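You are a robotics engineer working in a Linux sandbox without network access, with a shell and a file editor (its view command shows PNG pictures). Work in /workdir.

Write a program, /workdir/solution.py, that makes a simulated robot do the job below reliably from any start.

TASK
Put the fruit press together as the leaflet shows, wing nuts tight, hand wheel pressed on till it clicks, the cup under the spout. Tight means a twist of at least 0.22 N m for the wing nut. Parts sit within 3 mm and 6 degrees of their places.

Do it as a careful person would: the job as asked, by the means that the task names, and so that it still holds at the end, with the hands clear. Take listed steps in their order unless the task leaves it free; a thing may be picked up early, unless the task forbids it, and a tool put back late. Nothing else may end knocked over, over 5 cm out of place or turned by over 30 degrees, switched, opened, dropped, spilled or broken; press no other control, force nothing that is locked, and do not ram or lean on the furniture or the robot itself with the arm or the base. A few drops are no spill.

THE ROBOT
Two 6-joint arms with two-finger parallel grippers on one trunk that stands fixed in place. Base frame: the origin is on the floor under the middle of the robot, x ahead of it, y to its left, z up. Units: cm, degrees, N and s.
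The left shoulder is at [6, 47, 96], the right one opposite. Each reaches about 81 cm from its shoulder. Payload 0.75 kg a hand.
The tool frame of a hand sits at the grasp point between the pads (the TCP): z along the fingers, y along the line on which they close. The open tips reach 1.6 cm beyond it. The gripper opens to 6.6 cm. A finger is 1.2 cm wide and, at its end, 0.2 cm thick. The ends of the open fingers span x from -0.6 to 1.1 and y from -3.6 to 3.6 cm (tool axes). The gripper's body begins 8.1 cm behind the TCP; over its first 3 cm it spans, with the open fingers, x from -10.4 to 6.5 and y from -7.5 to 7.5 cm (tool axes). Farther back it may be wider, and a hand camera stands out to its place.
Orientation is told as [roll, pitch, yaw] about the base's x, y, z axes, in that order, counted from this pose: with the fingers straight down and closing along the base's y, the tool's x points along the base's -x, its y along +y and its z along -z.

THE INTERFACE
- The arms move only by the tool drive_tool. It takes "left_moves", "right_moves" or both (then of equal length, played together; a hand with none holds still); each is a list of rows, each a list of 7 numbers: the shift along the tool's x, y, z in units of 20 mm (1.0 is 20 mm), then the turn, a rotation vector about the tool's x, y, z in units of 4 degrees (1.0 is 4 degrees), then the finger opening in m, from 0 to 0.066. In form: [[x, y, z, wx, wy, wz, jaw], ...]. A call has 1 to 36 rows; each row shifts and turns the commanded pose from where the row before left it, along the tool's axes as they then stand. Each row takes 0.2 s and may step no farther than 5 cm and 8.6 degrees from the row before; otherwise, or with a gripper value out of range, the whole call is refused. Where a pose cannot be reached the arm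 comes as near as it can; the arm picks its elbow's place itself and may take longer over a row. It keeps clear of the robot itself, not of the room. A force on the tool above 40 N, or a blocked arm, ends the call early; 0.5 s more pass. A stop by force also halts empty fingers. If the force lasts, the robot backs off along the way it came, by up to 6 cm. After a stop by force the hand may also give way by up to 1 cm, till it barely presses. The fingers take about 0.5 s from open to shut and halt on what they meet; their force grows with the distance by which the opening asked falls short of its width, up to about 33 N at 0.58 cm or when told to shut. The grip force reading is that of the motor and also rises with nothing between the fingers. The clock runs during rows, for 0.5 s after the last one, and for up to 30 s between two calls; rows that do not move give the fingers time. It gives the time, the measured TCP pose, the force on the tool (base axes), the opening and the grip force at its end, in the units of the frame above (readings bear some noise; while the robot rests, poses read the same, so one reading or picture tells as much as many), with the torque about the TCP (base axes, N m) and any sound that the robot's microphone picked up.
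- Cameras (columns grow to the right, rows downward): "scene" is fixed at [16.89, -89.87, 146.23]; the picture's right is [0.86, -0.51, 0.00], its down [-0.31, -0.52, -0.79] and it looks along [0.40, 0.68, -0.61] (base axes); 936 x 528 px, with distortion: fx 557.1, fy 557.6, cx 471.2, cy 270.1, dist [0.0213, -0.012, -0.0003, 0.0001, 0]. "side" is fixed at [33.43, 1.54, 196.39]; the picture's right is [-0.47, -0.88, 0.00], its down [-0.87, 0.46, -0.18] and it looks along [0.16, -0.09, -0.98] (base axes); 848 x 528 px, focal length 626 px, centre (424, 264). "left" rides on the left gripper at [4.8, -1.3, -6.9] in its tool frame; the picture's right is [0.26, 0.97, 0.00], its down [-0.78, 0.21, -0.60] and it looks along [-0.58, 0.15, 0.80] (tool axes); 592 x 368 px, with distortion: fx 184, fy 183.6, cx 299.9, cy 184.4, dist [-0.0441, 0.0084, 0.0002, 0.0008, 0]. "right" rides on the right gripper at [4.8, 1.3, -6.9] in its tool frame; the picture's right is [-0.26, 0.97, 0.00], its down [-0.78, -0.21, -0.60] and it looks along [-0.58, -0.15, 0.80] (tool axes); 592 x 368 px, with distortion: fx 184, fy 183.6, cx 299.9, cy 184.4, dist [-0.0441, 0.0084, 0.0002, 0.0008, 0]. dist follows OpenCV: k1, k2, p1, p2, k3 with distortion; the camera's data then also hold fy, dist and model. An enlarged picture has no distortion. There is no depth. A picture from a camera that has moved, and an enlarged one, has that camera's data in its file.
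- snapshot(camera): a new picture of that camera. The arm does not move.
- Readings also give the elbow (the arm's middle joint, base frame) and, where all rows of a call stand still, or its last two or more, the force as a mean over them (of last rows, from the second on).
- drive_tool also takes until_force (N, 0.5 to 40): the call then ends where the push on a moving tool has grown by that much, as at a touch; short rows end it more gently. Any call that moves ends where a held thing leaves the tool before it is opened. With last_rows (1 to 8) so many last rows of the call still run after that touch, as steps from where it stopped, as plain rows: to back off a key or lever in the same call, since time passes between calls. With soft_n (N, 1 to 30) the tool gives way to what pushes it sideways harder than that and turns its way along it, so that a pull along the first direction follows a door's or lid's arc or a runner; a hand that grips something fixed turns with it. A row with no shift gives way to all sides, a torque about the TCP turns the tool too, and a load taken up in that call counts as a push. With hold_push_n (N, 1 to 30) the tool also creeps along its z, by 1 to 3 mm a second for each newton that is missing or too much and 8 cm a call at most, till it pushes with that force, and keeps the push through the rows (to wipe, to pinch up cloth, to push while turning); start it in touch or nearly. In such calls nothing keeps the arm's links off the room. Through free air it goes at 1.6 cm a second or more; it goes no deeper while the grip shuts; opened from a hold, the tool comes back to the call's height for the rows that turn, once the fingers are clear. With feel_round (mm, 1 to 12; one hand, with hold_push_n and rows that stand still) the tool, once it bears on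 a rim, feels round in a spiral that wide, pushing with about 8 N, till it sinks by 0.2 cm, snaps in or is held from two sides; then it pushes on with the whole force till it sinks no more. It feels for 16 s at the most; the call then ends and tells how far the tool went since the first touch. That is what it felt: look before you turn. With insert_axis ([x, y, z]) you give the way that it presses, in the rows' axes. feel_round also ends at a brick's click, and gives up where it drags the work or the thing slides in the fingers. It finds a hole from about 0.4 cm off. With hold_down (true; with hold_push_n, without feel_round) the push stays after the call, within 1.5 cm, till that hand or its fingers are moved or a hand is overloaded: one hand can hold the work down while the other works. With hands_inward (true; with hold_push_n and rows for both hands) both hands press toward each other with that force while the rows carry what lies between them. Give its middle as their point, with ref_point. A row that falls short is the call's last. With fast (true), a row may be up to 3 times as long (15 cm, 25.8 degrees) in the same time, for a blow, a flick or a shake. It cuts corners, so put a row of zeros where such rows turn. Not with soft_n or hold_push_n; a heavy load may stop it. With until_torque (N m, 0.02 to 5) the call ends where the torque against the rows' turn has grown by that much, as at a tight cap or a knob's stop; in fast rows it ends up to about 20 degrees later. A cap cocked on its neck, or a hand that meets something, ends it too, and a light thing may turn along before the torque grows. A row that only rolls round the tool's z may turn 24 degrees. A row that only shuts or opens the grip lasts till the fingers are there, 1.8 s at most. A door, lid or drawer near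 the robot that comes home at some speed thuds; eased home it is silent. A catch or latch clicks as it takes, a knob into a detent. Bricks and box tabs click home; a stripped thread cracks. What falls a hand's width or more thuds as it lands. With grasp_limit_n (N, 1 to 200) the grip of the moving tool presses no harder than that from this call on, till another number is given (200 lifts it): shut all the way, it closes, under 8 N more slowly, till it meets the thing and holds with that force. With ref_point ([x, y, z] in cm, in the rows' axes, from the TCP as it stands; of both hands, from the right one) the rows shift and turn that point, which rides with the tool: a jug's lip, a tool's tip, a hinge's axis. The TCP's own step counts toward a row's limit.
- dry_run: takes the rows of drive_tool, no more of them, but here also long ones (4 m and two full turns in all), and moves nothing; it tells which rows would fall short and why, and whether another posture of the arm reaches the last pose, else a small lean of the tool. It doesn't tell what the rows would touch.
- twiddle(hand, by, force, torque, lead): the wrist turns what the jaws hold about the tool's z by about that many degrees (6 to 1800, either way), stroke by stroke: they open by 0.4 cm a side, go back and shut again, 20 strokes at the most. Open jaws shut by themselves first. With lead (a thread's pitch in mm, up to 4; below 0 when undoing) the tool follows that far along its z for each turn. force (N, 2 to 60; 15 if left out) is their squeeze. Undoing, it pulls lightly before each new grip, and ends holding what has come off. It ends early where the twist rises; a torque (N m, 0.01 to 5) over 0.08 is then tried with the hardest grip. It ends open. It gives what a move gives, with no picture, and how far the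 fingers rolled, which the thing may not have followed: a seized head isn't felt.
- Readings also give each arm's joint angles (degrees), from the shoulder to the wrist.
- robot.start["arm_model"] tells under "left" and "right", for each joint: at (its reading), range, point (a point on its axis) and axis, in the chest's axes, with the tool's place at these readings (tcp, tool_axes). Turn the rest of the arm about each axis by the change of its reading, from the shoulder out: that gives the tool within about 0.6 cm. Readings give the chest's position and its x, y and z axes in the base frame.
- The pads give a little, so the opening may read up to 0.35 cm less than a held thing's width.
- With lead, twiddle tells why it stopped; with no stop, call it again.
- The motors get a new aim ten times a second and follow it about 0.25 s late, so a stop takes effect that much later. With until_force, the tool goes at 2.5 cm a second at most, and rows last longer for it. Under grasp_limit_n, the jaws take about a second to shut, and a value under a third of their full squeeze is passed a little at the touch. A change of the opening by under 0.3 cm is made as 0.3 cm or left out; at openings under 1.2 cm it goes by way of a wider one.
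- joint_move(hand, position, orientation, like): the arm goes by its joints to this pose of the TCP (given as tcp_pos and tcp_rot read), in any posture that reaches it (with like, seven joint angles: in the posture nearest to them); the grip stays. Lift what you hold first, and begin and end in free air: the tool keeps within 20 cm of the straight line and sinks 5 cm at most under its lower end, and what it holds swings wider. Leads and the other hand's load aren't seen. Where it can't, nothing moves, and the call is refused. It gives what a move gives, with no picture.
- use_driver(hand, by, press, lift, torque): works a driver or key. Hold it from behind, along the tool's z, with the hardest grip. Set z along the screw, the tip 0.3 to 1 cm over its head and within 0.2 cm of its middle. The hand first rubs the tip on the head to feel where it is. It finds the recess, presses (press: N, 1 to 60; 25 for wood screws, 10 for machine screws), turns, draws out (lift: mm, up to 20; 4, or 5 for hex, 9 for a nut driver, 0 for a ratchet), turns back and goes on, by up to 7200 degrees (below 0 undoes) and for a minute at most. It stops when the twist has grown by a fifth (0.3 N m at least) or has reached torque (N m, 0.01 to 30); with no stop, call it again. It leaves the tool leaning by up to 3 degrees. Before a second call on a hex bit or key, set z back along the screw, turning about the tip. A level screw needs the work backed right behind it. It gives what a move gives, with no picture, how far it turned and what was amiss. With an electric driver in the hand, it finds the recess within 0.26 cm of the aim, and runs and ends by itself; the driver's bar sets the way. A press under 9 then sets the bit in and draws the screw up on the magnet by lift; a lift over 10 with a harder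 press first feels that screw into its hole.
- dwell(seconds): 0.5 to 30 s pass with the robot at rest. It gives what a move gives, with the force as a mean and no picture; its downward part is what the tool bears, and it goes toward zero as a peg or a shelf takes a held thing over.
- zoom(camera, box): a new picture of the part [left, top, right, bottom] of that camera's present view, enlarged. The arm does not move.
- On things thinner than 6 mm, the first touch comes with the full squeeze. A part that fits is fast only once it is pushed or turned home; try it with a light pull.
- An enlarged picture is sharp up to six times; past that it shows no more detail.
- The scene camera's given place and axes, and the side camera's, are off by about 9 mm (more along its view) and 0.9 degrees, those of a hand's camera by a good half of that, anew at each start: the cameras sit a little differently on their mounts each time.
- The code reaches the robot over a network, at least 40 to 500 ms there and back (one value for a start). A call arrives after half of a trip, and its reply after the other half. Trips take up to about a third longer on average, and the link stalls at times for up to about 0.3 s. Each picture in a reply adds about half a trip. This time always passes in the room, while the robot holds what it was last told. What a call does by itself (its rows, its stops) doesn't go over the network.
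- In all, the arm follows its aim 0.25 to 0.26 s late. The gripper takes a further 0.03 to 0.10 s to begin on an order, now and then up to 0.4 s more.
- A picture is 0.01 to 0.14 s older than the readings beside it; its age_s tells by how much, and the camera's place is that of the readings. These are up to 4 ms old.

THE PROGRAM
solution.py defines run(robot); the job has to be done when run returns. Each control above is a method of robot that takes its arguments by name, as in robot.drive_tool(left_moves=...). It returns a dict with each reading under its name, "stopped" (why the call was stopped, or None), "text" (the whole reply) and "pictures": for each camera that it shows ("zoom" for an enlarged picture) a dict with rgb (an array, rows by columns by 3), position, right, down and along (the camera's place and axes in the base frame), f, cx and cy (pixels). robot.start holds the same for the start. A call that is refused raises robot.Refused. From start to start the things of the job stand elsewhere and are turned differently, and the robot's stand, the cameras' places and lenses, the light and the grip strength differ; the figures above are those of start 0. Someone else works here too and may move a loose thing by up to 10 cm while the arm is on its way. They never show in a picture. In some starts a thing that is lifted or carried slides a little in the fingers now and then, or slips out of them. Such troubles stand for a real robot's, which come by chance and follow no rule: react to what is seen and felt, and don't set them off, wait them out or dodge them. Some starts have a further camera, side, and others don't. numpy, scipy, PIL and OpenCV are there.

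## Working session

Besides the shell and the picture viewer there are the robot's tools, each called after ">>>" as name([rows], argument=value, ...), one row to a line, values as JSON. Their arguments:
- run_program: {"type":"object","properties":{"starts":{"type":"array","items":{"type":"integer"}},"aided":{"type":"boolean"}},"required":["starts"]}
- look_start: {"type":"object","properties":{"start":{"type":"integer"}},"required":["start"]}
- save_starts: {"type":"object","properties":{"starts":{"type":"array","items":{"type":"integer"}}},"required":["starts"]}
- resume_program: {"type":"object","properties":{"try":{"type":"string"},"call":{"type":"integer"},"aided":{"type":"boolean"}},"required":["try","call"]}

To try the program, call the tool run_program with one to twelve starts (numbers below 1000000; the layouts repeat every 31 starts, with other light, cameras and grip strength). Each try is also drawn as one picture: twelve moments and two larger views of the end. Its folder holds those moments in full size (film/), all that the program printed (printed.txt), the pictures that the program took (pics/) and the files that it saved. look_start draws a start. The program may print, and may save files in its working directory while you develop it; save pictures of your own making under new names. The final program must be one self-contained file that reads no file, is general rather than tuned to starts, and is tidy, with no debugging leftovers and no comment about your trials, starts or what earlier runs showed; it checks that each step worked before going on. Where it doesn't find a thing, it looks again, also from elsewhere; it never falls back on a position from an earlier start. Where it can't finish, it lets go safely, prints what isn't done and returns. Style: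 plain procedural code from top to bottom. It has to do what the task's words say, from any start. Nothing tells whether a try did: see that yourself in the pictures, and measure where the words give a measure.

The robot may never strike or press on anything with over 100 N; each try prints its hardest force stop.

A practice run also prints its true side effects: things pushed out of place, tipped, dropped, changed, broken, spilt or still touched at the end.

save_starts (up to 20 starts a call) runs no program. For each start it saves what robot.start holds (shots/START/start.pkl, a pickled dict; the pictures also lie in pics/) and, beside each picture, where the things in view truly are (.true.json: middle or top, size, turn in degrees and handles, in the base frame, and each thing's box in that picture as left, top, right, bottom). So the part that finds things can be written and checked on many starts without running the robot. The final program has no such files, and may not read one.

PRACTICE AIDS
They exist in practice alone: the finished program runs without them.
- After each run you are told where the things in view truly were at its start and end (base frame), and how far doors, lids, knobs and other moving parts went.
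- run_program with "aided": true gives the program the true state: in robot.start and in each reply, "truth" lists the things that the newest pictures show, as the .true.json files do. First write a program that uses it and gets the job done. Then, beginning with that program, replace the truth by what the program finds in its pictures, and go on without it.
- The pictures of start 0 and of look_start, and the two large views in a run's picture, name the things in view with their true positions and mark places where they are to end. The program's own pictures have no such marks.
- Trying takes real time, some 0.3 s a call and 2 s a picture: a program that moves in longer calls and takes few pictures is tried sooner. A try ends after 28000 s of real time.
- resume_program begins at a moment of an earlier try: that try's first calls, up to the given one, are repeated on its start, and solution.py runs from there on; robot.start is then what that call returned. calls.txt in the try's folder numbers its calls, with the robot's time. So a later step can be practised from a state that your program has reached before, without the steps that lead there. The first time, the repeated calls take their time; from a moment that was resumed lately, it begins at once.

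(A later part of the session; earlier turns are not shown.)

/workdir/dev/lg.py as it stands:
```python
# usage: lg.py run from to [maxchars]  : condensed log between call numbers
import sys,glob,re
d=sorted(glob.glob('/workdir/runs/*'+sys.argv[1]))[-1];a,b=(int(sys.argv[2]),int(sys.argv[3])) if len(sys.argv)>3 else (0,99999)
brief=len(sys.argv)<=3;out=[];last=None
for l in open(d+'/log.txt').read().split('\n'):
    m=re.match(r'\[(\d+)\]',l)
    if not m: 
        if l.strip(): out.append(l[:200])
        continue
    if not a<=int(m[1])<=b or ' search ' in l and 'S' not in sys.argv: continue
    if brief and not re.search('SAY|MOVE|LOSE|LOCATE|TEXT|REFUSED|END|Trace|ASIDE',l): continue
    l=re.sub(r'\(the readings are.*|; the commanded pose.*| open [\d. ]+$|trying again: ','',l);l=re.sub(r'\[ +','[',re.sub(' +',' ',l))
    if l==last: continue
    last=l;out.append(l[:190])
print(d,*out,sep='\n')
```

>>> run_program(starts=[1011,1012,1014,1017,1019,1020,1021,1022,1023,1024,1025], aided=true)

```text
start 1011: the program ran to its end; ended at 6833 s after 3886 calls; force stops 8, the hardest at 59 N; side effects: none; picture: runs/064_start1011/film.png
truly, at the start (base frame, cm): oak stave middle [56.8, 38.5, 79.3], turned -90.0 degrees; oak stave middle [56.8, 33.3, 79.3], turned -90.0 degrees; oak stave middle [56.7, 28.1, 79.3], turned -90.0 degrees; oak stave middle [56.7, 22.9, 79.3], turned -90.0 degrees; oak stave middle [56.7, 17.7, 79.3], turned -90.0 degrees; oak stave middle [59.7, -24.2, 79.3], turned -93.0 degrees; oak stave middle [59.4, -29.4, 79.3], turned -93.0 degrees; oak stave middle [59.1, -34.5, 79.3], turned -93.0 degrees; oak stave middle [58.9, -39.7, 79.3], turned -93.0 degrees; oak stave middle [58.6, -44.9, 79.3], turned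 -93.0 degrees; post sleeve middle [59.6, 8.2, 77.0], turned 91.0 degrees; post sleeve middle [60.6, -12.8, 77.0], turned -161.0 degrees; strainer disc middle [44.2, 35.2, 75.5], turned -57.0 degrees; basket hoop middle [75.8, -27.0, 74.7], turned -153.0 degrees; press yoke middle [74.1, 12.7, 79.3], turned 71.0 degrees; enamel juice cup middle [49.5, 5.0, 75.9], turned 110.0 degrees
truly, at the end (base frame, cm): oak stave middle [70.3, -1.8, 84.1], turned -109.0 degrees; oak stave middle [68.3, 4.6, 84.1], turned -36.0 degrees; oak stave middle [65.0, 5.6, 84.1], turned 0.0 degrees; oak stave middle [61.7, -4.5, 84.1], turned -37.0 degrees; oak stave middle [59.7, -1.8, 84.1], turned -72.0 degrees; oak stave middle [59.7, 1.7, 84.1], turned -108.0 degrees; oak stave middle [61.7, 4.5, 84.1], turned -144.0 degrees; oak stave middle [65.0, -5.6, 84.1], turned 179.0 degrees; oak stave middle [70.3, 1.7, 84.1], turned -72.0 degrees; oak stave middle [68.3, -4.5, 84.1], turned -144.0 degrees; post sleeve middle [65.0, 9.7, 88.8], turned 123.0 degrees; post sleeve middle [65.1, -9.8, 88.8], turned 166.0 degrees; strainer disc middle [65.1, 0.1, 81.1], turned -82.0 degrees; basket hoop middle [65.1, 0.0, 88.2], turned -143.0 degrees; press yoke middle [65.0, -0.1, 94.9], turned 90.0 degrees; enamel juice cup middle [49.5, 5.0, 75.9], turned 110.0 degrees
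trying again: the strainer sits badly in the fingers
trying again: the stave did not go in
trying again: the stave did not go in
trying again: the stave did not go in
trying again: the stave did not go in
trying again: the stave did not go in
trying again: the hoop sits badly in the fingers
trying again: the yoke sticks
trying again: the arm met something on its way
trying again: the arm met something on its way
a wing nut is tight: 0.60 N m, 8.8 mm down its post
a wing nut is tight: 0.49 N m, 9.1 mm down its post
trying again: the wheel slipped out of the fingers
trying again: the wheel did not go in
trying again: the wheel did not go in
trying again: the wheel did not go in
trying again: the wheel did not go in
trying again: the wheel did not go in
trying again: the wheel is not where it was
trying again: the wheel did not go in
trying again: the arm met something on its way
trying again: the wheel did not go in
trying again: the wheel did not go in
giving up: the wheel could not be put in its place; not done: the hand wheel, the cup

start 1012: the program ran to its end; ended at 2315 s after 1341 calls; force stops 2, the hardest at 40 N; side effects: none; picture: runs/064_start1012/film.png
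truly, at the start (base frame, cm): oak stave middle [47.7, 34.1, 79.3], turned -92.0 degrees; oak stave middle [47.5, 28.9, 79.3], turned -92.0 degrees; oak stave middle [47.3, 23.7, 79.3], turned -92.0 degrees; oak stave middle [47.2, 18.5, 79.3], turned -92.0 degrees; oak stave middle [47.0, 13.3, 79.3], turned -92.0 degrees; oak stave middle [45.5, -28.4, 79.3], turned -93.0 degrees; oak stave middle [45.2, -33.6, 79.3], turned -93.0 degrees; oak stave middle [44.9, -38.8, 79.3], turned -93.0 degrees; oak stave middle [44.7, -44.0, 79.3], turned -93.0 degrees; oak stave middle [44.4, -49.1, 79.3], turned -93.0 degrees; post sleeve middle [44.6, -1.5, 77.0], turned -97.0 degrees; post sleeve middle [54.5, -23.0, 77.0], turned 30.0 degrees; strainer disc middle [33.4, 29.4, 75.5], turned 124.0 degrees; basket hoop middle [71.2, -37.7, 74.7], turned 133.0 degrees; press yoke middle [59.7, 9.4, 79.3], turned 94.0 degrees; enamel juice cup middle [32.2, -0.7, 75.9], turned -2.0 degrees
truly, at the end (base frame, cm): oak stave middle [46.7, -5.4, 84.1], turned -143.0 degrees; oak stave middle [46.7, -14.5, 84.1], turned -36.0 degrees; oak stave middle [44.7, -8.3, 84.1], turned -108.0 degrees; oak stave middle [50.0, -15.6, 84.1], turned 180.0 degrees; oak stave middle [44.7, -11.7, 84.1], turned -73.0 degrees; oak stave middle [53.3, -5.5, 84.1], turned -36.0 degrees; oak stave middle [50.0, -4.4, 84.1], turned 179.0 degrees; oak stave middle [53.3, -14.6, 84.1], turned -144.0 degrees; oak stave middle [55.4, -8.2, 84.1], turned -72.0 degrees; post sleeve middle [50.0, -0.2, 88.8], turned -90.0 degrees; post sleeve middle [50.0, -19.8, 88.8], turned -37.0 degrees; strainer disc middle [50.1, -10.1, 81.1], turned 134.0 degrees; basket hoop middle [49.9, -9.9, 88.2],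 turned -159.0 degrees; press yoke middle [50.1, -10.1, 94.9], turned 90.0 degrees; enamel juice cup middle [37.8, -10.1, 76.2], turned -17.0 degrees; wing nut middle [50.0, -0.2, 94.3], turned 28.0 degrees
a wing nut is tight: 0.70 N m, 9.4 mm down its post
a wing nut is tight: 0.66 N m, 9.1 mm down its post
the hand wheel has clicked
the press is put together

start 1014: the program ran to its end; ended at 2211 s after 1267 calls; force stops 0; side effects: none; picture: runs/064_start1014/film.png
truly, at the start (base frame, cm): oak stave middle [45.2, 40.3, 79.3], turned -87.0 degrees; oak stave middle [45.5, 35.1, 79.3], turned -87.0 degrees; oak stave middle [45.8, 29.9, 79.3], turned -87.0 degrees; oak stave middle [46.0, 24.8, 79.3], turned -87.0 degrees; oak stave middle [46.3, 19.6, 79.3], turned -87.0 degrees; oak stave middle [46.0, -19.6, 79.3], turned -90.0 degrees; oak stave middle [46.0, -24.8, 79.3], turned -90.0 degrees; oak stave middle [46.0, -30.0, 79.3], turned -90.0 degrees; oak stave middle [46.0, -35.2, 79.3], turned -90.0 degrees; oak stave middle [46.0, -40.4, 79.3], turned -90.0 degrees; post sleeve middle [53.5, 21.0, 77.0], turned 60.0 degrees; post sleeve middle [62.7, -10.6, 77.0], turned 109.0 degrees; strainer disc middle [30.2, 50.6, 75.5], turned 35.0 degrees; basket hoop middle [59.5, -25.9, 74.7], turned 9.0 degrees; press yoke middle [58.0, 41.9, 79.3], turned 101.0 degrees; enamel juice cup middle [35.5, 12.4, 75.9], turned -19.0 degrees
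truly, at the end (base frame, cm): oak stave middle [55.3, 1.7, 84.1], turned 109.0 degrees; oak stave middle [50.0, 5.6, 84.1], turned 0.0 degrees; oak stave middle [46.7, -4.6, 84.1], turned -36.0 degrees; oak stave middle [53.3, -4.5, 84.1], turned -143.0 degrees; oak stave middle [44.7, -1.7, 84.1], turned -72.0 degrees; oak stave middle [46.7, 4.5, 84.1], turned -144.0 degrees; oak stave middle [55.4, -1.7, 84.1], turned 72.0 degrees; oak stave middle [53.3, 4.5, 84.1], turned -36.0 degrees; post sleeve middle [50.0, 9.7, 88.8], turned 43.0 degrees; post sleeve middle [50.1, -9.8, 88.8], turned 111.0 degrees; basket hoop middle [50.0, 0.0, 88.2], turned 35.0 degrees; press yoke middle [50.1, -0.1, 94.9], turned 90.0 degrees; enamel juice cup middle [37.8, 0.0, 76.2], turned -47.0 degrees; wing nut middle [50.0, 9.8, 94.3], turned 20.0 degrees; wing nut middle [50.0, -9.8, 94.3], turned 122.0 degrees; hand wheel middle [50.1, -0.1, 100.3], turned -1.0 degrees
trying again: the hoop slipped out of the fingers
a wing nut is tight: 0.60 N m, 9.1 mm down its post
a wing nut is tight: 0.70 N m, 8.9 mm down its post
the hand wheel has clicked
the press is put together

start 1017: the program ran to its end; ended at 2340 s after 1445 calls; force stops 1, the hardest at 40 N; side effects: none; picture: runs/064_start1017/film.png
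truly, at the start (base frame, cm): oak stave middle [41.2, 31.4, 79.3], turned -88.0 degrees; oak stave middle [41.3, 26.2, 79.3], turned -88.0 degrees; oak stave middle [41.5, 21.1, 79.3], turned -88.0 degrees; oak stave middle [41.7, 15.9, 79.3], turned -88.0 degrees; oak stave middle [41.8, 10.7, 79.3], turned -88.0 degrees; oak stave middle [49.4, -27.3, 79.3], turned -92.0 degrees; oak stave middle [49.3, -32.5, 79.3], turned -92.0 degrees; oak stave middle [49.1, -37.7, 79.3], turned -92.0 degrees; oak stave middle [49.0, -42.9, 79.3], turned -92.0 degrees; oak stave middle [48.8, -48.1, 79.3], turned -92.0 degrees; post sleeve middle [39.0, -15.5, 77.0], turned 102.0 degrees; post sleeve middle [42.1, -24.3, 77.0], turned -77.0 degrees; strainer disc middle [53.6, 35.0, 75.5], turned -78.0 degrees; basket hoop middle [63.9, -32.3, 74.7], turned -173.0 degrees; press yoke middle [63.0, 5.1, 79.3], turned -90.0 degrees; enamel juice cup middle [52.7, 7.1, 75.9], turned -102.0 degrees
truly, at the end (base frame, cm): oak stave middle [51.7, -14.5, 84.1], turned -37.0 degrees; oak stave middle [49.6, -11.8, 84.1], turned -72.0 degrees; oak stave middle [49.7, -8.3, 84.1], turned -108.0 degrees; oak stave middle [51.7, -5.5, 84.1], turned -144.0 degrees; oak stave middle [55.0, -4.4, 84.1], turned -180.0 degrees; oak stave middle [58.3, -5.5, 84.1], turned -36.0 degrees; oak stave middle [60.3, -11.7, 84.1], turned 72.0 degrees; oak stave middle [58.3, -14.6, 84.1], turned -144.0 degrees; oak stave middle [60.3, -8.3, 84.1], turned -72.0 degrees; oak stave middle [55.0, -15.6, 84.1], turned -180.0 degrees; post sleeve middle [55.0, -0.2, 88.8], turned 119.0 degrees; post sleeve middle [55.0, -19.8, 88.8], turned -71.0 degrees; strainer disc middle [55.2, -9.9, 81.1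], turned -153.0 degrees; basket hoop middle [55.1, -10.1, 88.2], turned -119.0 degrees; press yoke middle [55.0, -10.0, 94.9], turned -90.0 degrees; enamel juice cup middle [42.9, -10.0, 76.2], turned -121.0 degrees
trying again: the arm met something on its way
a wing nut is tight: 0.70 N m, 9.2 mm down its post
a wing nut is tight: 0.51 N m, 9.3 mm down its post
the hand wheel has clicked
the press is put together

start 1019: the program ran to its end; ended at 2396 s after 1458 calls; force stops 0; side effects: none; picture: runs/064_start1019/film.png
truly, at the start (base frame, cm): oak stave middle [48.9, 32.7, 79.3], turned -78.0 degrees; oak stave middle [50.0, 27.6, 79.3], turned -78.0 degrees; oak stave middle [51.1, 22.5, 79.3], turned -78.0 degrees; oak stave middle [52.2, 17.4, 79.3], turned -78.0 degrees; oak stave middle [53.4, 12.4, 79.3], turned -78.0 degrees; oak stave middle [51.0, -29.6, 79.3], turned -90.0 degrees; oak stave middle [51.0, -34.8, 79.3], turned -90.0 degrees; oak stave middle [51.0, -40.0, 79.3], turned -90.0 degrees; oak stave middle [51.0, -45.2, 79.3], turned -90.0 degrees; oak stave middle [51.0, -50.4, 79.3], turned -90.0 degrees; post sleeve middle [40.1, 1.2, 77.0], turned -147.0 degrees; post sleeve middle [54.9, -58.2, 77.0], turned 118.0 degrees; strainer disc middle [37.6, 35.9, 75.5], turned -117.0 degrees; basket hoop middle [74.3, -39.1, 74.7], turned 103.0 degrees; press yoke middle [64.3, 7.3, 79.3], turned -86.0 degrees; enamel juice cup middle [32.2, -13.1, 75.9], turned 125.0 degrees
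truly, at the end (base frame, cm): oak stave middle [51.7, -5.4, 84.1], turned -145.0 degrees; oak stave middle [51.7, -14.5, 84.1], turned -37.0 degrees; oak stave middle [49.7, -8.3, 84.1], turned -108.0 degrees; oak stave middle [55.0, -15.6, 84.1], turned 180.0 degrees; oak stave middle [49.7, -11.7, 84.1], turned -72.0 degrees; oak stave middle [58.3, -5.5, 84.1], turned -36.0 degrees; oak stave middle [58.3, -14.6, 84.1], turned -144.0 degrees; oak stave middle [60.3, -11.8, 84.1], turned -108.0 degrees; oak stave middle [60.4, -8.3, 84.1], turned -72.0 degrees; oak stave middle [55.0, -4.4, 84.1], turned 179.0 degrees; post sleeve middle [55.0, -0.1, 88.8], turned -61.0 degrees; post sleeve middle [55.0, -19.9, 88.8], turned 148.0 degrees; strainer disc middle [55.2, -10.1, 81.1], turned -164.0 degrees; basket hoop middle [55.1, -9.9, 88.2], turned 108.0 degrees; press yoke middle [55.0, -10.0, 94.9], turned -90.0 degrees; enamel juice cup middle [42.8, -10.0, 76.2], turned -143.0 degrees
trying again: the strainer is not where it was
a wing nut is tight: 0.46 N m, 9.2 mm down its post
a wing nut is tight: 0.29 N m, 9.3 mm down its post
the hand wheel has clicked
the press is put together

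start 1020: the program ran to its end; ended at 2308 s after 1252 calls; force stops 0; side effects: none; picture: runs/064_start1020/film.png
truly, at the start (base frame, cm): oak stave middle [49.9, 38.3, 79.3], turned -90.0 degrees; oak stave middle [49.9, 33.1, 79.3], turned -90.0 degrees; oak stave middle [49.9, 27.9, 79.3], turned -90.0 degrees; oak stave middle [49.9, 22.7, 79.3], turned -90.0 degrees; oak stave middle [49.9, 17.5, 79.3], turned -90.0 degrees; oak stave middle [48.4, -20.8, 79.3], turned -101.0 degrees; oak stave middle [47.4, -25.9, 79.3], turned -101.0 degrees; oak stave middle [46.4, -31.0, 79.3], turned -101.0 degrees; oak stave middle [45.4, -36.1, 79.3], turned -101.0 degrees; oak stave middle [44.4, -41.2, 79.3], turned -101.0 degrees; post sleeve middle [34.5, 20.3, 77.0], turned -164.0 degrees; post sleeve middle [34.7, -30.7, 77.0], turned -52.0 degrees; strainer disc middle [39.1, 35.9, 75.5], turned -178.0 degrees; basket hoop middle [74.0, -27.5, 74.7], turned 169.0 degrees; press yoke middle [62.8, 26.2, 79.3], turned -100.0 degrees; enamel juice cup middle [41.1, 16.4, 75.9], turned -130.0 degrees
truly, at the end (base frame, cm): oak stave middle [51.8, -4.5, 84.1], turned -37.0 degrees; oak stave middle [60.3, -1.8, 84.1], turned -108.0 degrees; oak stave middle [55.0, 5.5, 84.1], turned -179.0 degrees; oak stave middle [58.2, -4.5, 84.1], turned -144.0 degrees; oak stave middle [58.3, 4.5, 84.1], turned -36.0 degrees; oak stave middle [49.7, -1.7, 84.1], turned -72.0 degrees; oak stave middle [49.7, 1.7, 84.1], turned -108.0 degrees; oak stave middle [51.7, 4.5, 84.1], turned -144.0 degrees; oak stave middle [55.0, -5.6, 84.1], turned 179.0 degrees; oak stave middle [60.3, 1.8, 84.1], turned -72.0 degrees; post sleeve middle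 [55.1, 9.8, 88.8], turned 151.0 degrees; post sleeve middle [55.1, -9.8, 88.8], turned -36.0 degrees; strainer disc middle [55.0, -0.1, 81.1], turned -178.0 degrees; basket hoop middle [55.0, -0.1, 88.2], turned 173.0 degrees; press yoke middle [55.0, -0.1, 94.9], turned -90.0 degrees; enamel juice cup middle [42.7, 0.1, 76.2], turned 63.0 degrees
a wing nut is tight: 0.70 N m, 8.9 mm down its post
a wing nut is tight: 0.70 N m, 9.2 mm down its post
the hand wheel has clicked
the press is put together

start 1021: the program ran to its end; ended at 2477 s after 1459 calls; force stops 1, the hardest at 40 N; side effects: none; picture: runs/064_start1021/film.png
truly, at the start (base frame, cm): oak stave middle [48.1, 29.9, 79.3], turned -92.0 degrees; oak stave middle [47.9, 24.7, 79.3], turned -92.0 degrees; oak stave middle [47.8, 19.5, 79.3], turned -92.0 degrees; oak stave middle [47.6, 14.3, 79.3], turned -92.0 degrees; oak stave middle [47.5, 9.1, 79.3], turned -92.0 degrees; oak stave middle [47.8, -32.0, 79.3], turned -86.0 degrees; oak stave middle [48.1, -37.2, 79.3], turned -86.0 degrees; oak stave middle [48.5, -42.4, 79.3], turned -86.0 degrees; oak stave middle [48.8, -47.6, 79.3], turned -86.0 degrees; oak stave middle [49.2, -52.8, 79.3], turned -86.0 degrees; post sleeve middle [56.4, 42.5, 77.0], turned -118.0 degrees; post sleeve middle [35.3, -44.0, 77.0], turned 74.0 degrees; strainer disc middle [34.9, 29.7, 75.5], turned -59.0 degrees; basket hoop middle [62.6, -37.1, 74.7], turned -88.0 degrees; press yoke middle [63.1, 10.3, 79.3], turned 86.0 degrees; enamel juice cup middle [40.0, -1.2, 75.9], turned -152.0 degrees
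truly, at the end (base frame, cm): oak stave middle [46.7, -5.4, 84.1], turned -144.0 degrees; oak stave middle [46.7, -14.5, 84.1], turned -36.0 degrees; oak stave middle [44.6, -8.3, 84.1], turned -109.0 degrees; oak stave middle [50.0, -15.6, 84.1], turned -1.0 degrees; oak stave middle [44.7, -11.7, 84.1], turned -72.0 degrees; oak stave middle [50.0, -4.4, 84.1], turned 179.0 degrees; oak stave middle [53.3, -14.5, 84.1], turned -144.0 degrees; oak stave middle [55.3, -8.2, 84.1], turned -72.0 degrees; post sleeve middle [50.0, -19.9, 88.8], turned -141.0 degrees; post sleeve middle [50.0, -0.3, 88.8], turned 117.0 degrees; strainer disc middle [50.1, -10.0, 81.1], turned -52.0 degrees; basket hoop middle [50.0, -9.9, 88.2], turned -35.0 degrees; press yoke middle [50.0, -10.0, 94.9], turned 90.0 degrees; enamel juice cup middle [37.7, -10.0, 76.2], turned -110.0 degrees; wing nut middle [50.0, -19.8, 94.3], turned 128.0 degrees; wing nut middle [50.0, -0.2, 94.3], turned 29.0 degrees
trying again: the stave is not where it was put
a wing nut is tight: 0.70 N m, 9.3 mm down its post
a wing nut is tight: 0.61 N m, 9.3 mm down its post
the hand wheel has clicked
the press is put together

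start 1022: the program ran to its end; ended at 2295 s after 1242 calls; force stops 0; side effects: none; picture: runs/064_start1022/film.png
truly, at the start (base frame, cm): oak stave middle [43.8, 38.8, 79.3], turned -87.0 degrees; oak stave middle [44.1, 33.6, 79.3], turned -87.0 degrees; oak stave middle [44.3, 28.5, 79.3], turned -87.0 degrees; oak stave middle [44.5, 23.3, 79.3], turned -87.0 degrees; oak stave middle [44.8, 18.1, 79.3], turned -87.0 degrees; oak stave middle [43.1, -22.7, 79.3], turned -91.0 degrees; oak stave middle [43.0, -27.9, 79.3], turned -91.0 degrees; oak stave middle [42.9, -33.1, 79.3], turned -91.0 degrees; oak stave middle [42.9, -38.3, 79.3], turned -91.0 degrees; oak stave middle [42.8, -43.5, 79.3], turned -91.0 degrees; post sleeve middle [38.3, -8.8, 77.0], turned 138.0 degrees; post sleeve middle [46.1, -15.1, 77.0], turned -146.0 degrees; strainer disc middle [32.8, 53.9, 75.5], turned 16.0 degrees; basket hoop middle [57.6, -33.0, 74.7], turned -74.0 degrees; press yoke middle [59.0, 37.4, 79.3], turned 73.0 degrees; enamel juice cup middle [31.0, 13.6, 75.9], turned 89.0 degrees
truly, at the end (base frame, cm): oak stave middle [53.3, -4.6, 84.1], turned -144.0 degrees; oak stave middle [53.3, 4.6, 84.1], turned -36.0 degrees; oak stave middle [46.7, -4.5, 84.1], turned -37.0 degrees; oak stave middle [50.0, 5.6, 84.1], turned 0.0 degrees; oak stave middle [44.7, -1.8, 84.1], turned -72.0 degrees; oak stave middle [50.0, -5.6, 84.1], turned -3.0 degrees; oak stave middle [44.7, 1.8, 84.1], turned -108.0 degrees; oak stave middle [46.7, 4.6, 84.1], turned -144.0 degrees; oak stave middle [55.4, -1.7, 84.1], turned 72.0 degrees; oak stave middle [55.3, 1.7, 84.1], turned -72.0 degrees; post sleeve middle [50.0, 9.9,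 88.8], turned 144.0 degrees; post sleeve middle [50.0, -9.8, 88.8], turned -125.0 degrees; strainer disc middle [50.1, -0.2, 81.1], turned -14.0 degrees; basket hoop middle [50.1, -0.1, 88.2], turned -4.0 degrees; press yoke middle [50.1, -0.1, 94.9], turned 90.0 degrees; enamel juice cup middle [37.8, 0.0, 76.2], turned 34.0 degrees
trying again: the fingers missed the nut
a wing nut is tight: 0.65 N m, 9.3 mm down its post
a wing nut is tight: 0.70 N m, 9.3 mm down its post
the hand wheel has clicked
the press is put together

start 1023: the program ran to its end; ended at 3115 s after 1813 calls; force stops 4, the hardest at 49 N; side effects: none; picture: runs/064_start1023/film.png
truly, at the start (base frame, cm): oak stave middle [60.4, 29.7, 79.3], turned -106.0 degrees; oak stave middle [58.9, 24.7, 79.3], turned -106.0 degrees; oak stave middle [57.5, 19.8, 79.3], turned -106.0 degrees; oak stave middle [56.0, 14.8, 79.3], turned -106.0 degrees; oak stave middle [54.5, 9.8, 79.3], turned -106.0 degrees; oak stave middle [56.0, -29.6, 79.3], turned -90.0 degrees; oak stave middle [56.0, -34.8, 79.3], turned -90.0 degrees; oak stave middle [56.0, -40.0, 79.3], turned -90.0 degrees; oak stave middle [56.0, -45.2, 79.3], turned -90.0 degrees; oak stave middle [56.0, -50.4, 79.3], turned -90.0 degrees; post sleeve middle [46.7, 27.0, 77.0], turned 155.0 degrees; post sleeve middle [39.0, -11.0, 77.0], turned 52.0 degrees; strainer disc middle [41.0, 35.9, 75.5], turned 28.0 degrees; basket hoop middle [77.0, -40.5, 74.7], turned 85.0 degrees; press yoke middle [72.1, 25.0, 79.3], turned 94.0 degrees; enamel juice cup middle [41.2, 4.8, 75.9], turned -101.0 degrees
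truly, at the end (base frame, cm): oak stave middle [60.0, -15.5, 84.1], turned -180.0 degrees; oak stave middle [56.7, -14.5, 84.1], turned 144.0 degrees; oak stave middle [54.7, -11.7, 84.1], turned -72.0 degrees; oak stave middle [54.7, -8.2, 84.1], turned -107.0 degrees; oak stave middle [56.7, -5.4, 84.1], turned -144.0 degrees; oak stave middle [63.3, -14.5, 84.1], turned -144.0 degrees; oak stave middle [60.0, -4.4, 84.1], turned 180.0 degrees; oak stave middle [63.2, -5.4, 84.1], turned -36.0 degrees; oak stave middle [65.3, -11.8, 84.1], turned -108.0 degrees; oak stave middle [65.3, -8.2, 84.1], turned -72.0 degrees; post sleeve middle [60.0, -19.8, 88.8], turned 104.0 degrees; post sleeve middle [60.0, -0.1, 88.8], turned 79.0 degrees; strainer disc middle [60.1, -10.0, 81.1], turned -38.0 degrees; basket hoop middle [60.0, -10.0, 88.2], turned 98.0 degrees; press yoke middle [60.0, -10.0, 94.9], turned 90.0 degrees; enamel juice cup middle [47.9, -10.1, 76.2], turned -154.0 degrees
a wing nut is tight: 0.70 N m, 9.0 mm down its post
a wing nut is tight: 0.43 N m, 9.0 mm down its post
the hand wheel has clicked
the press is put together

start 1024: the program ran to its end; ended at 1967 s after 1206 calls; force stops 0; side effects: none; picture: runs/064_start1024/film.png
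truly, at the start (base frame, cm): oak stave middle [43.1, 43.2, 79.3], turned -76.0 degrees; oak stave middle [44.3, 38.1, 79.3], turned -76.0 degrees; oak stave middle [45.6, 33.1, 79.3], turned -76.0 degrees; oak stave middle [46.9, 28.0, 79.3], turned -76.0 degrees; oak stave middle [48.2, 23.0, 79.3], turned -76.0 degrees; oak stave middle [41.4, -9.6, 79.3], turned -79.0 degrees; oak stave middle [42.4, -14.7, 79.3], turned -79.0 degrees; oak stave middle [43.4, -19.8, 79.3], turned -79.0 degrees; oak stave middle [44.5, -24.9, 79.3], turned -79.0 degrees; oak stave middle [45.5, -30.0, 79.3], turned -79.0 degrees; post sleeve middle [48.2, 56.9, 77.0], turned -134.0 degrees; post sleeve middle [32.5, -12.1, 77.0], turned 155.0 degrees; strainer disc middle [31.1, 49.4, 75.5], turned 48.0 degrees; basket hoop middle [59.4, -25.7, 74.7], turned -177.0 degrees; press yoke middle [72.6, 33.0, 79.3], turned 177.0 degrees; enamel juice cup middle [29.5, 18.2, 75.9], turned 142.0 degrees
truly, at the end (base frame, cm): oak stave middle [55.3, 6.8, 84.1], turned 108.0 degrees; oak stave middle [53.3, 9.5, 84.1], turned -36.0 degrees; oak stave middle [50.0, 10.6, 84.1], turned -1.0 degrees; oak stave middle [53.3, 0.5, 84.1], turned -144.0 degrees; oak stave middle [46.7, 9.5, 84.1], turned 36.0 degrees; oak stave middle [55.3, 3.3, 84.1], turned -108.0 degrees; oak stave middle [46.7, 0.4, 84.1], turned -36.0 degrees; oak stave middle [44.6, 6.7, 84.1], turned -108.0 degrees; oak stave middle [44.7, 3.3, 84.1], turned -72.0 degrees; post sleeve middle [50.0, -4.8, 88.8], turned 144.0 degrees; post sleeve middle [50.0, 14.8, 88.8], turned 179.0 degrees; basket hoop middle [50.1, 4.9, 88.2], turned -91.0 degrees; press yoke middle [50.0, 5.0, 94.9], turned 90.0 degrees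; enamel juice cup middle [37.8, 5.0, 76.2], turned 71.0 degrees; wing nut middle [50.0, 14.8, 94.3], turned 51.0 degrees; wing nut middle [50.0, -4.8, 94.3], turned 124.0 degrees
a wing nut is tight: 0.42 N m, 9.1 mm down its post
a wing nut is tight: 0.70 N m, 8.8 mm down its post
the hand wheel has clicked
the press is put together

start 1025: the program ran to its end; ended at 2202 s after 1308 calls; force stops 0; side effects: none; picture: runs/064_start1025/film.png
truly, at the start (base frame, cm): oak stave middle [50.1, 33.7, 79.3], turned -83.0 degrees; oak stave middle [50.7, 28.5, 79.3], turned -83.0 degrees; oak stave middle [51.3, 23.3, 79.3], turned -83.0 degrees; oak stave middle [52.0, 18.2, 79.3], turned -83.0 degrees; oak stave middle [52.6, 13.0, 79.3], turned -83.0 degrees; oak stave middle [48.9, -25.5, 79.3], turned -89.0 degrees; oak stave middle [49.0, -30.7, 79.3], turned -89.0 degrees; oak stave middle [49.1, -35.9, 79.3], turned -89.0 degrees; oak stave middle [49.3, -41.1, 79.3], turned -89.0 degrees; oak stave middle [49.4, -46.3, 79.3], turned -89.0 degrees; post sleeve middle [38.7, 45.4, 77.0], turned 68.0 degrees; post sleeve middle [40.4, 5.4, 77.0], turned 144.0 degrees; strainer disc middle [38.4, 31.7, 75.5], turned -18.0 degrees; basket hoop middle [64.3, -43.5, 74.7], turned -99.0 degrees; press yoke middle [64.7, 24.3, 79.3], turned 83.0 degrees; enamel juice cup middle [47.0, 4.3, 75.9], turned 164.0 degrees
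truly, at the end (base frame, cm): oak stave middle [51.7, -9.5, 84.1], turned 145.0 degrees; oak stave middle [51.7, -0.4, 84.1], turned -144.0 degrees; oak stave middle [55.0, -10.6, 84.1], turned 180.0 degrees; oak stave middle [49.7, -3.2, 84.1], turned -108.0 degrees; oak stave middle [49.6, -6.7, 84.1], turned -72.0 degrees; oak stave middle [58.3, -9.5, 84.1], turned -144.0 degrees; oak stave middle [60.3, -3.3, 84.1], turned -72.0 degrees; post sleeve middle [55.1, 4.8, 88.8], turned 31.0 degrees; post sleeve middle [55.0, -14.9, 88.8], turned 133.0 degrees; strainer disc middle [55.1, -5.2, 81.1], turned -15.0 degrees; basket hoop middle [55.0, -5.0, 88.2], turned -124.0 degrees; press yoke middle [55.0, -5.0, 94.9], turned 90.0 degrees; enamel juice cup middle [42.9, -5.1, 76.2], turned -154.0 degrees; wing nut middle [55.0, 4.8, 94.3], turned 35.0 degrees; wing nut middle [55.0, -14.8, 94.3], turned 129.0 degrees; hand wheel middle [55.0, -5.0, 100.3], turned 89.0 degrees
trying again: the nut is not where it was
a wing nut is tight: 0.65 N m, 9.0 mm down its post
a wing nut is tight: 0.70 N m, 8.6 mm down its post
the hand wheel has clicked
the press is put together
```

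```bash
cd /workdir/dev; grep -H END /workdir/runs/064_*/log.txt | cut -c15-; python lg.py 064_start1011 | cut -c1-150
```

```text
064_start1011/log.txt:[3886] END real 11232 cpu 562
064_start1012/log.txt:[1341] END real 3116 cpu 267
064_start1014/log.txt:[1267] END real 2950 cpu 241
064_start1017/log.txt:[1445] END real 3179 cpu 274
064_start1019/log.txt:[1458] END real 3220 cpu 251
064_start1020/log.txt:[1252] END real 3034 cpu 248
064_start1021/log.txt:[1459] END real 3207 cpu 290
064_start1022/log.txt:[1242] END real 2982 cpu 239
064_start1023/log.txt:[1813] END real 3870 cpu 316
064_start1024/log.txt:[1206] END real 2637 cpu 199
064_start1025/log.txt:[1308] END real 2954 cpu 265
/workdir/runs/064_start1011
[53] MOVE strainer left 0 cost 14.9 [44.77 35.39] relay [46.04 14. ] askew [0. 0.] gc 0.0
[82] MOVE strainer right 58^ cost 10.9 [45.94 14.09] direct askew [0. 0.1] gc 1.3
[104] SAY the strainer sits badly in the fingers
[104] PUT ASIDE
[117] MOVE strainer right 58^ cost 12.5 [46.15 -42. ] direct askew [0. 0.1] gc 1.3
[154] MOVE stave left 58w cost 22.0 [57.3 38.72] direct askew [13. 15.4] gc 3.7
[257] SHOVE MOVE right [3.06 -1.47 -0. ]
[273] MOVE stave left 50 cost 13.5 [57.23 33.52] direct askew [7. 12.] gc 3.6
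[338] MOVE stave right 58 cost 13.8 [59.12 -44.72] direct askew [7. 12.1] gc 2.3
[384] SHOVE MOVE right [1.04 -2.04 -0. ]
[400] MOVE stave right 58w cost 25.4 [60.2 -23.94] direct askew [17. 18.3] gc 2.5
[450] NOT GONE MOVE [-0.23 -0.17 -0.48] entry 0.59 lean 21.5 err[-0.07 0.11 0.03] tilt 22/22
[496] NOT GONE MOVE [-0.14 -0.11 -0.31] entry 0.59 lean 21.0 err[-0.02 0.07 0.07] tilt 21/21
[518] NOT GONE MOVE [-0.17 -0.09 -0.26] entry 0.59 lean 22.6 err[-0.02 0.01 -0.02] tilt 23/23
[542] SAY the stave did not go in
[542] PUT ASIDE
[565] MOVE stave right 58w cost 27.3 [60.01 -23.97] direct askew [17. 18.3] gc 3.7
[715] SAY the stave did not go in
[715] PUT ASIDE
[739] MOVE stave right 58w cost 31.3 [60.07 -23.94] direct askew [17. 18.4] gc 3.7
[890] SAY the stave did not go in
[890] PUT ASIDE
[893] TEXT drive_tool None right hand out of reach, approached as far as the arm can: row 13 (row 13: the arm can't take that pose from this posture; 
[915] MOVE stave right 66w cost 33.0 [59.66 -34.33] direct askew [22.1 18.3] gc 2.7
[988] NOT GONE MOVE [-0.17 -0.08 -0.29] entry 0.67 lean 19.2 err[0.03 -0. -0.08] tilt 19/19
[1013] NOT GONE MOVE [-0.13 -0.09 -0.37] entry 0.67 lean 19.0 err[0.02 -0.01 0. ] tilt 19/19
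[1035] NOT GONE MOVE [-0.14 -0.11 -0.4 ] entry 0.67 lean 19.6 err[-0.01 -0.02 0.02] tilt 20/20
[1052] SAY the stave did not go in
[1052] PUT ASIDE
[1078] MOVE stave right 58w cost 36.2 [60.29 -24. ] direct askew [19.1 18.1] gc 2.5
[1119] NOT GONE MOVE [-0.19 -0.1 -0.2 ] entry 0.59 lean 22.1 err[-0.05 0.02 0.03] tilt 22/22
[1127] TEXT drive_tool None left hand out of reach, approached as far as the arm can: row 14 (row 14: the arm can't take that pose from this posture; 
[1145] NOT GONE MOVE [-0.21 -0.08 -0.2 ] entry 0.59 lean 21.9 err[-0.03 0.03 0.03] tilt 22/22
[1166] NOT GONE MOVE [-0.2 -0.09 -0.2 ] entry 0.59 lean 21.2 err[0.02 0.05 0.06] tilt 21/21
[1189] NOT GONE MOVE [-0.18 -0.13 -0.22] entry 0.59 lean 21.4 err[-0.01 0.07 0.08] tilt 21/21
[1226] NOT GONE MOVE [-0.19 -0.1 -0.22] entry 0.59 lean 20.9 err[0.02 0.08 0.08] tilt 21/21
[1227] SAY the stave did not go in
[1227] PUT ASIDE
[1251] MOVE stave right 58w cost 37.0 [59.39 -39.52] direct askew [17. 18.4] gc 3.7
[1268] TEXT drive_tool None right hand out of reach, approached as far as the arm can: row 2 (row 2: the arm can't take that pose from this posture; s
[1292] NOT GONE MOVE [-0.13 -0.09 -0.23] entry 0.67 lean 18.0 err[-0.04 0.06 0.09] tilt 18/18
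[1333] SHOVE MOVE left [2.69 1.44 -0. ]
[1350] MOVE stave left 58^ cost 3.7 [57.15 28.32] direct askew [0. 0.2] gc 1.3
[1396] MOVE stave right 58^ cost 3.9 [59.74 -34.31] direct askew [0. 0.2] gc 1.3
[1446] MOVE stave right 58 cost 4.5 [59.93 -29.14] direct askew [0. 0.2] gc 1.3
[1531] MOVE stave left 82 cost 5.0 [57.08 23.12] direct askew [0. 0.2] gc 1.8
[1601] MOVE stave right 50 cost 5.9 [60.44 -23.92] direct askew [2. 4.1] gc 2.1
[1644] MOVE stave left 12 cost 12.7 [57.01 17.92] relay [47.87 14. ] askew [0. 0.] gc 0.3
[1676] MOVE stave right 82w cost 8.1 [47.71 14.12] direct askew [2. 4.1] gc 3.0
[1732] MOVE hoop right 48 cost 13.6 [76.09 -26.98] direct askew [0. 0.1] gc 1.1
[1756] SAY the hoop sits badly in the fingers
[1756] PUT ASIDE
[1769] MOVE hoop right 48 cost 13.9 [77.89 -44. ] direct askew [0. 0.1] gc 1.1
[1805] MOVE sleeve left 50 cost 6.7 [60.01 8.22] direct askew [0. 0.1] gc 1.1
[1843] MOVE sleeve right 50 cost 2.7 [60.95 -12.75] direct askew [0. 0.1] gc 1.1
[1881] MOVE yoke left 82 cost 7.3 [74.56 12.66] direct askew [0. 0.1] gc 3.8
[1899] SAY the yoke sticks
[1901] MOVE yoke left 82 cost 11.2 [74.52 12.61] direct askew [0. 0.1] gc 3.8
[1918] TEXT drive_tool stopped in row 5 (left hand): the force on the tool passed its limit at 40 N 
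[1918] SAY the arm met something on its way
[1918] PUT ASIDE
[1921] TEXT drive_tool stopped in row 6 (left hand): the force on the tool passed its limit at 40 N 
[1921] SAY the arm met something on its way
[1921] PUT ASIDE
[1936] MOVE yoke left 82 cost 4.9 [79.88 40. ] direct askew [0. 0.1] gc 1.8
[1972] MOVE nut left 90w cost 4.0 [55.34 45.72] direct askew [0. 0.1] gc 0.0
[2104] TEXT drive_tool stopped in row 4 (left hand): the held thing left the tool
[2192] TEXT drive_tool stopped in row 5 (left hand): the force on the tool passed its limit at 55 N 
[2195] TEXT drive_tool stopped in row 1 (left hand): the held thing left the tool
[2210] TEXT drive_tool stopped in row 3 (left hand): the held thing left the tool
[2241] SAY a wing nut is tight: 0.60 N m, 8.8 mm down its post
[2243] MOVE nut right 90w cost 4.6 [57.16 -18.56] direct askew [0. 0.1] gc 0.0
[2334] TEXT drive_tool stopped in row 4 (right hand): the held thing left the tool
[2452] TEXT drive_tool stopped in row 4 (right hand): the force on the tool passed its limit at 40 N 
[2471] TEXT drive_tool stopped in row 4 (right hand): the force on the tool passed its limit at 59 N 
[2490] TEXT drive_tool stopped in row 4 (right hand): the force on the tool passed its limit at 55 N 
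[2511] TEXT drive_tool stopped in row 3 (right hand): the force on the tool passed its limit at 49 N 
[2536] SAY a wing nut is tight: 0.49 N m, 9.1 mm down its post
[2538] MOVE wheel right 66^ cost 6.9 [48.34 -29.6 ] direct askew [0. 0.1] gc 1.5
[2555] TEXT drive_tool stopped in row 7 (right hand): the held thing left the tool
[2555] LOSE wheel [49.55 -30.43 95.06]
[2555] SAY the wheel slipped out of the fingers
[2561] LOCATE wheel True [54.11 -25.83 74. ]
[2561] MOVE wheel right 0 cost 9.3 [54.11 -25.83] relay [47.88 -14. ] askew [0. 0.] gc 0.0
[2594] MOVE wheel right 66^ cost 6.7 [48.49 -13.59] direct askew [0. 0.] gc 1.5
[2617] SAY the wheel did not go in
[2617] PUT ASIDE
[2644] MOVE wheel right 66 cost 5.7 [44.92 -13.72] direct askew [0. 0.] gc 1.5
[2789] SAY the wheel did not go in
[2789] PUT ASIDE
[2816] LOSE wheel [47.86 -16. 74. ]
[2824] LOCATE wheel True [45.73 -21.74 74.03]
[2824] MOVE wheel right 66 cost 6.9 [45.73 -21.74] direct askew [0. 0.] gc 1.5
[2865] TEXT drive_tool None left hand out of reach, approached as far as the arm can: row 14 (row 14: the arm can't take that pose from this posture; 
[2970] SAY the wheel did not go in
[2970] PUT ASIDE
[2987] MOVE wheel right 66 cost 8.6 [47.86 -26. ] direct askew [0. 0.] gc 1.5
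[3139] SAY the wheel did not go in
[3139] PUT ASIDE
[3153] MOVE wheel right 66^ cost 10.3 [47.86 -14. ] direct askew [0. 0.] gc 1.5
[3157] TEXT drive_tool None right hand out of reach, approached as far as the arm can: row 13 (row 13: the arm can't take that pose from this posture;
[3308] SAY the wheel did not go in
[3308] PUT ASIDE
[3326] MOVE wheel right 0 cost 13.2 [47.87 -14. ] relay [45.87 -10. ] askew [0. 0.] gc 0.0
[3333] LOSE wheel [47.87 -14. 74. ]
[3333] SAY the wheel is not where it was
[3340] LOCATE wheel True [47.64 -14.14 74. ]
[3340] MOVE wheel right 0 cost 13.2 [47.64 -14.14] relay [45.87 -10. ] askew [0. 0.] gc 0.0
[3371] MOVE wheel left 66 cost 3.1 [45.95 -10.04] direct askew [0. 0.1] gc 1.5
[3417] TEXT drive_tool None right hand out of reach, approached as far as the arm can: row 13 (row 13: the arm can't take that pose from this posture;
[3522] SAY the wheel did not go in
[3522] PUT ASIDE
[3533] TEXT drive_tool stopped in row 3 (left hand): the force on the tool passed its limit at 41 N 
[3533] SAY the arm met something on its way
[3533] PUT ASIDE
[3551] MOVE wheel left 66 cost 6.2 [45.87 44. ] direct askew [0. 0.1] gc 1.5
[3705] SAY the wheel did not go in
[3705] PUT ASIDE
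[3722] MOVE wheel left 66 cost 7.5 [45.86 44. ] direct askew [0. 0.1] gc 1.5
[3871] SAY the wheel did not go in
[3871] SAY giving up: the wheel could not be put in its place; not done: the hand wheel, the cup
[3872] PUT ASIDE
[3886] END real 11232 cpu 562
```

```bash
cd /workdir/dev; python lg.py 064_start1011 2594 2790 | cut -c1-170 | head -70
```

```text
/workdir/runs/064_start1011
[2594] inspect wheel [-16.83 -13.65 0.09] lean 1.0 
[2594] MOVE wheel right 66^ cost 6.7 [48.49 -13.59] direct askew [0. 0.] gc 1.5
[2604] held 2.51 [-0.15 -0.09 -0.04 0.16 0.14 -0.24]
[2609] seat look True right doubt [-0.02 -0.01 0.03] 
[2616] misfit right wheel 316 q0.41 s4.6 [0.03 0.01 -0.17 -0.35 0.58 -0.3 ]
[2617] seat look True scene right side left doubt [-0.01 -0.01 0.02] 
[2617] SAY the wheel did not go in
[2617] PUT ASIDE
[2621] seat look True right doubt [-0.05 0.02 0.01] 
[2628] lower False [-0.24 -0.12 -1.01] [-13.0, -11.1, 28.1]
[2637] misfit scene wheel 350 q0.08 s2.6 [0.16 0. 0. -0.19 1.44 -9.28]
[2637] misfit right wheel 350 q0.17 s2.1 [-0.02 -0.14 -0.03 2.54 2.52 0.54]
[2637] misfit side wheel 350 q0.04 s3.1 [0.2 -0.17 0.04 0.85 2.18 6.88]
[2637] misfit scene wheel 350 q0.15 s1.8 [-0.6 0.45 -0.02 -1.64 0.07 -5.47]
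[2637] misfit right wheel 350 q0.16 s1.6 [0.08 0.48 -0. 0.14 0.73 -9.38]
[2637] misfit side wheel 350 q0.09 s2.7 [1.03 -0.1 0.01 0.48 1. 12.44]
[2641] misfit right wheel 350 q0.10 s4.3 [1.71 -1.6 0.24 0.36 -0.58 7.32]
[2641] misfit right wheel 350 q0.38 s6.4 [-4. 0.31 0.69 1.25 0.57 -5.01]
[2644] inspect wheel [-20.41 -13.79 0.21] lean 1.0 
[2644] MOVE wheel right 66 cost 5.7 [44.92 -13.72] direct askew [0. 0.] gc 1.5
[2656] held 2.46 [0.04 0.04 0.03 -0.02 0.11 0.13]
[2661] seat look True right doubt [-0.07 -0.03 0.02] 
[2668] misfit scene wheel 350 q0.53 s7.9 [-0.28 -0.34 0.37 1.87 -2.38 -4.24]
[2668] misfit right wheel 248 q0.42 s1.0 [0.06 0.05 0.02 0.23 -0.12 -0.14]
[2669] seat look True scene right side left doubt [-0.01 -0. 0.01] 
[2677] peck False [-0.04 0.1 -2.31]
[2687] misfit scene wheel 350 q0.40 s1.6 [0.09 0.05 0.07 1.28 -1.04 -0.28]
[2687] misfit side wheel 311 q0.36 s2.4 [-0.05 -0.07 0.02 0.1 0.2 -0.15]
[2688] seat look False scene right side left doubt [-0.04 0.07 0.06] 
[2691] seat look True left doubt [-0.01 0.01 0. ] 
[2698] peck False [-0.08 0.16 -2.43]
[2709] misfit right wheel 338 q0.43 s1.6 [0.04 0.05 0. 0.3 -0.31 0.01]
[2709] seat look True scene right left side doubt [-0.01 -0. 0. ] 
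[2719] peck False [0.03 -0. -2.26]
[2730] seat look True scene right left side doubt [0.01 0. -0. ] 
[2733] seat look True left doubt [-0.01 0.01 0. ] 
[2743] peck False [0.07 0.14 -2.25]
[2754] seat look True scene right left side doubt [-0. -0.01 0. ] 
[2764] peck False [0.08 0.06 -2.24]
[2775] seat look True scene right left side doubt [-0. -0.01 0. ] 
[2778] seat look True left doubt [-0.01 0.01 0. ] 
[2788] peck False [0.1 0.13 -2.2 ]
[2789] SAY the wheel did not go in
[2789] PUT ASIDE
```

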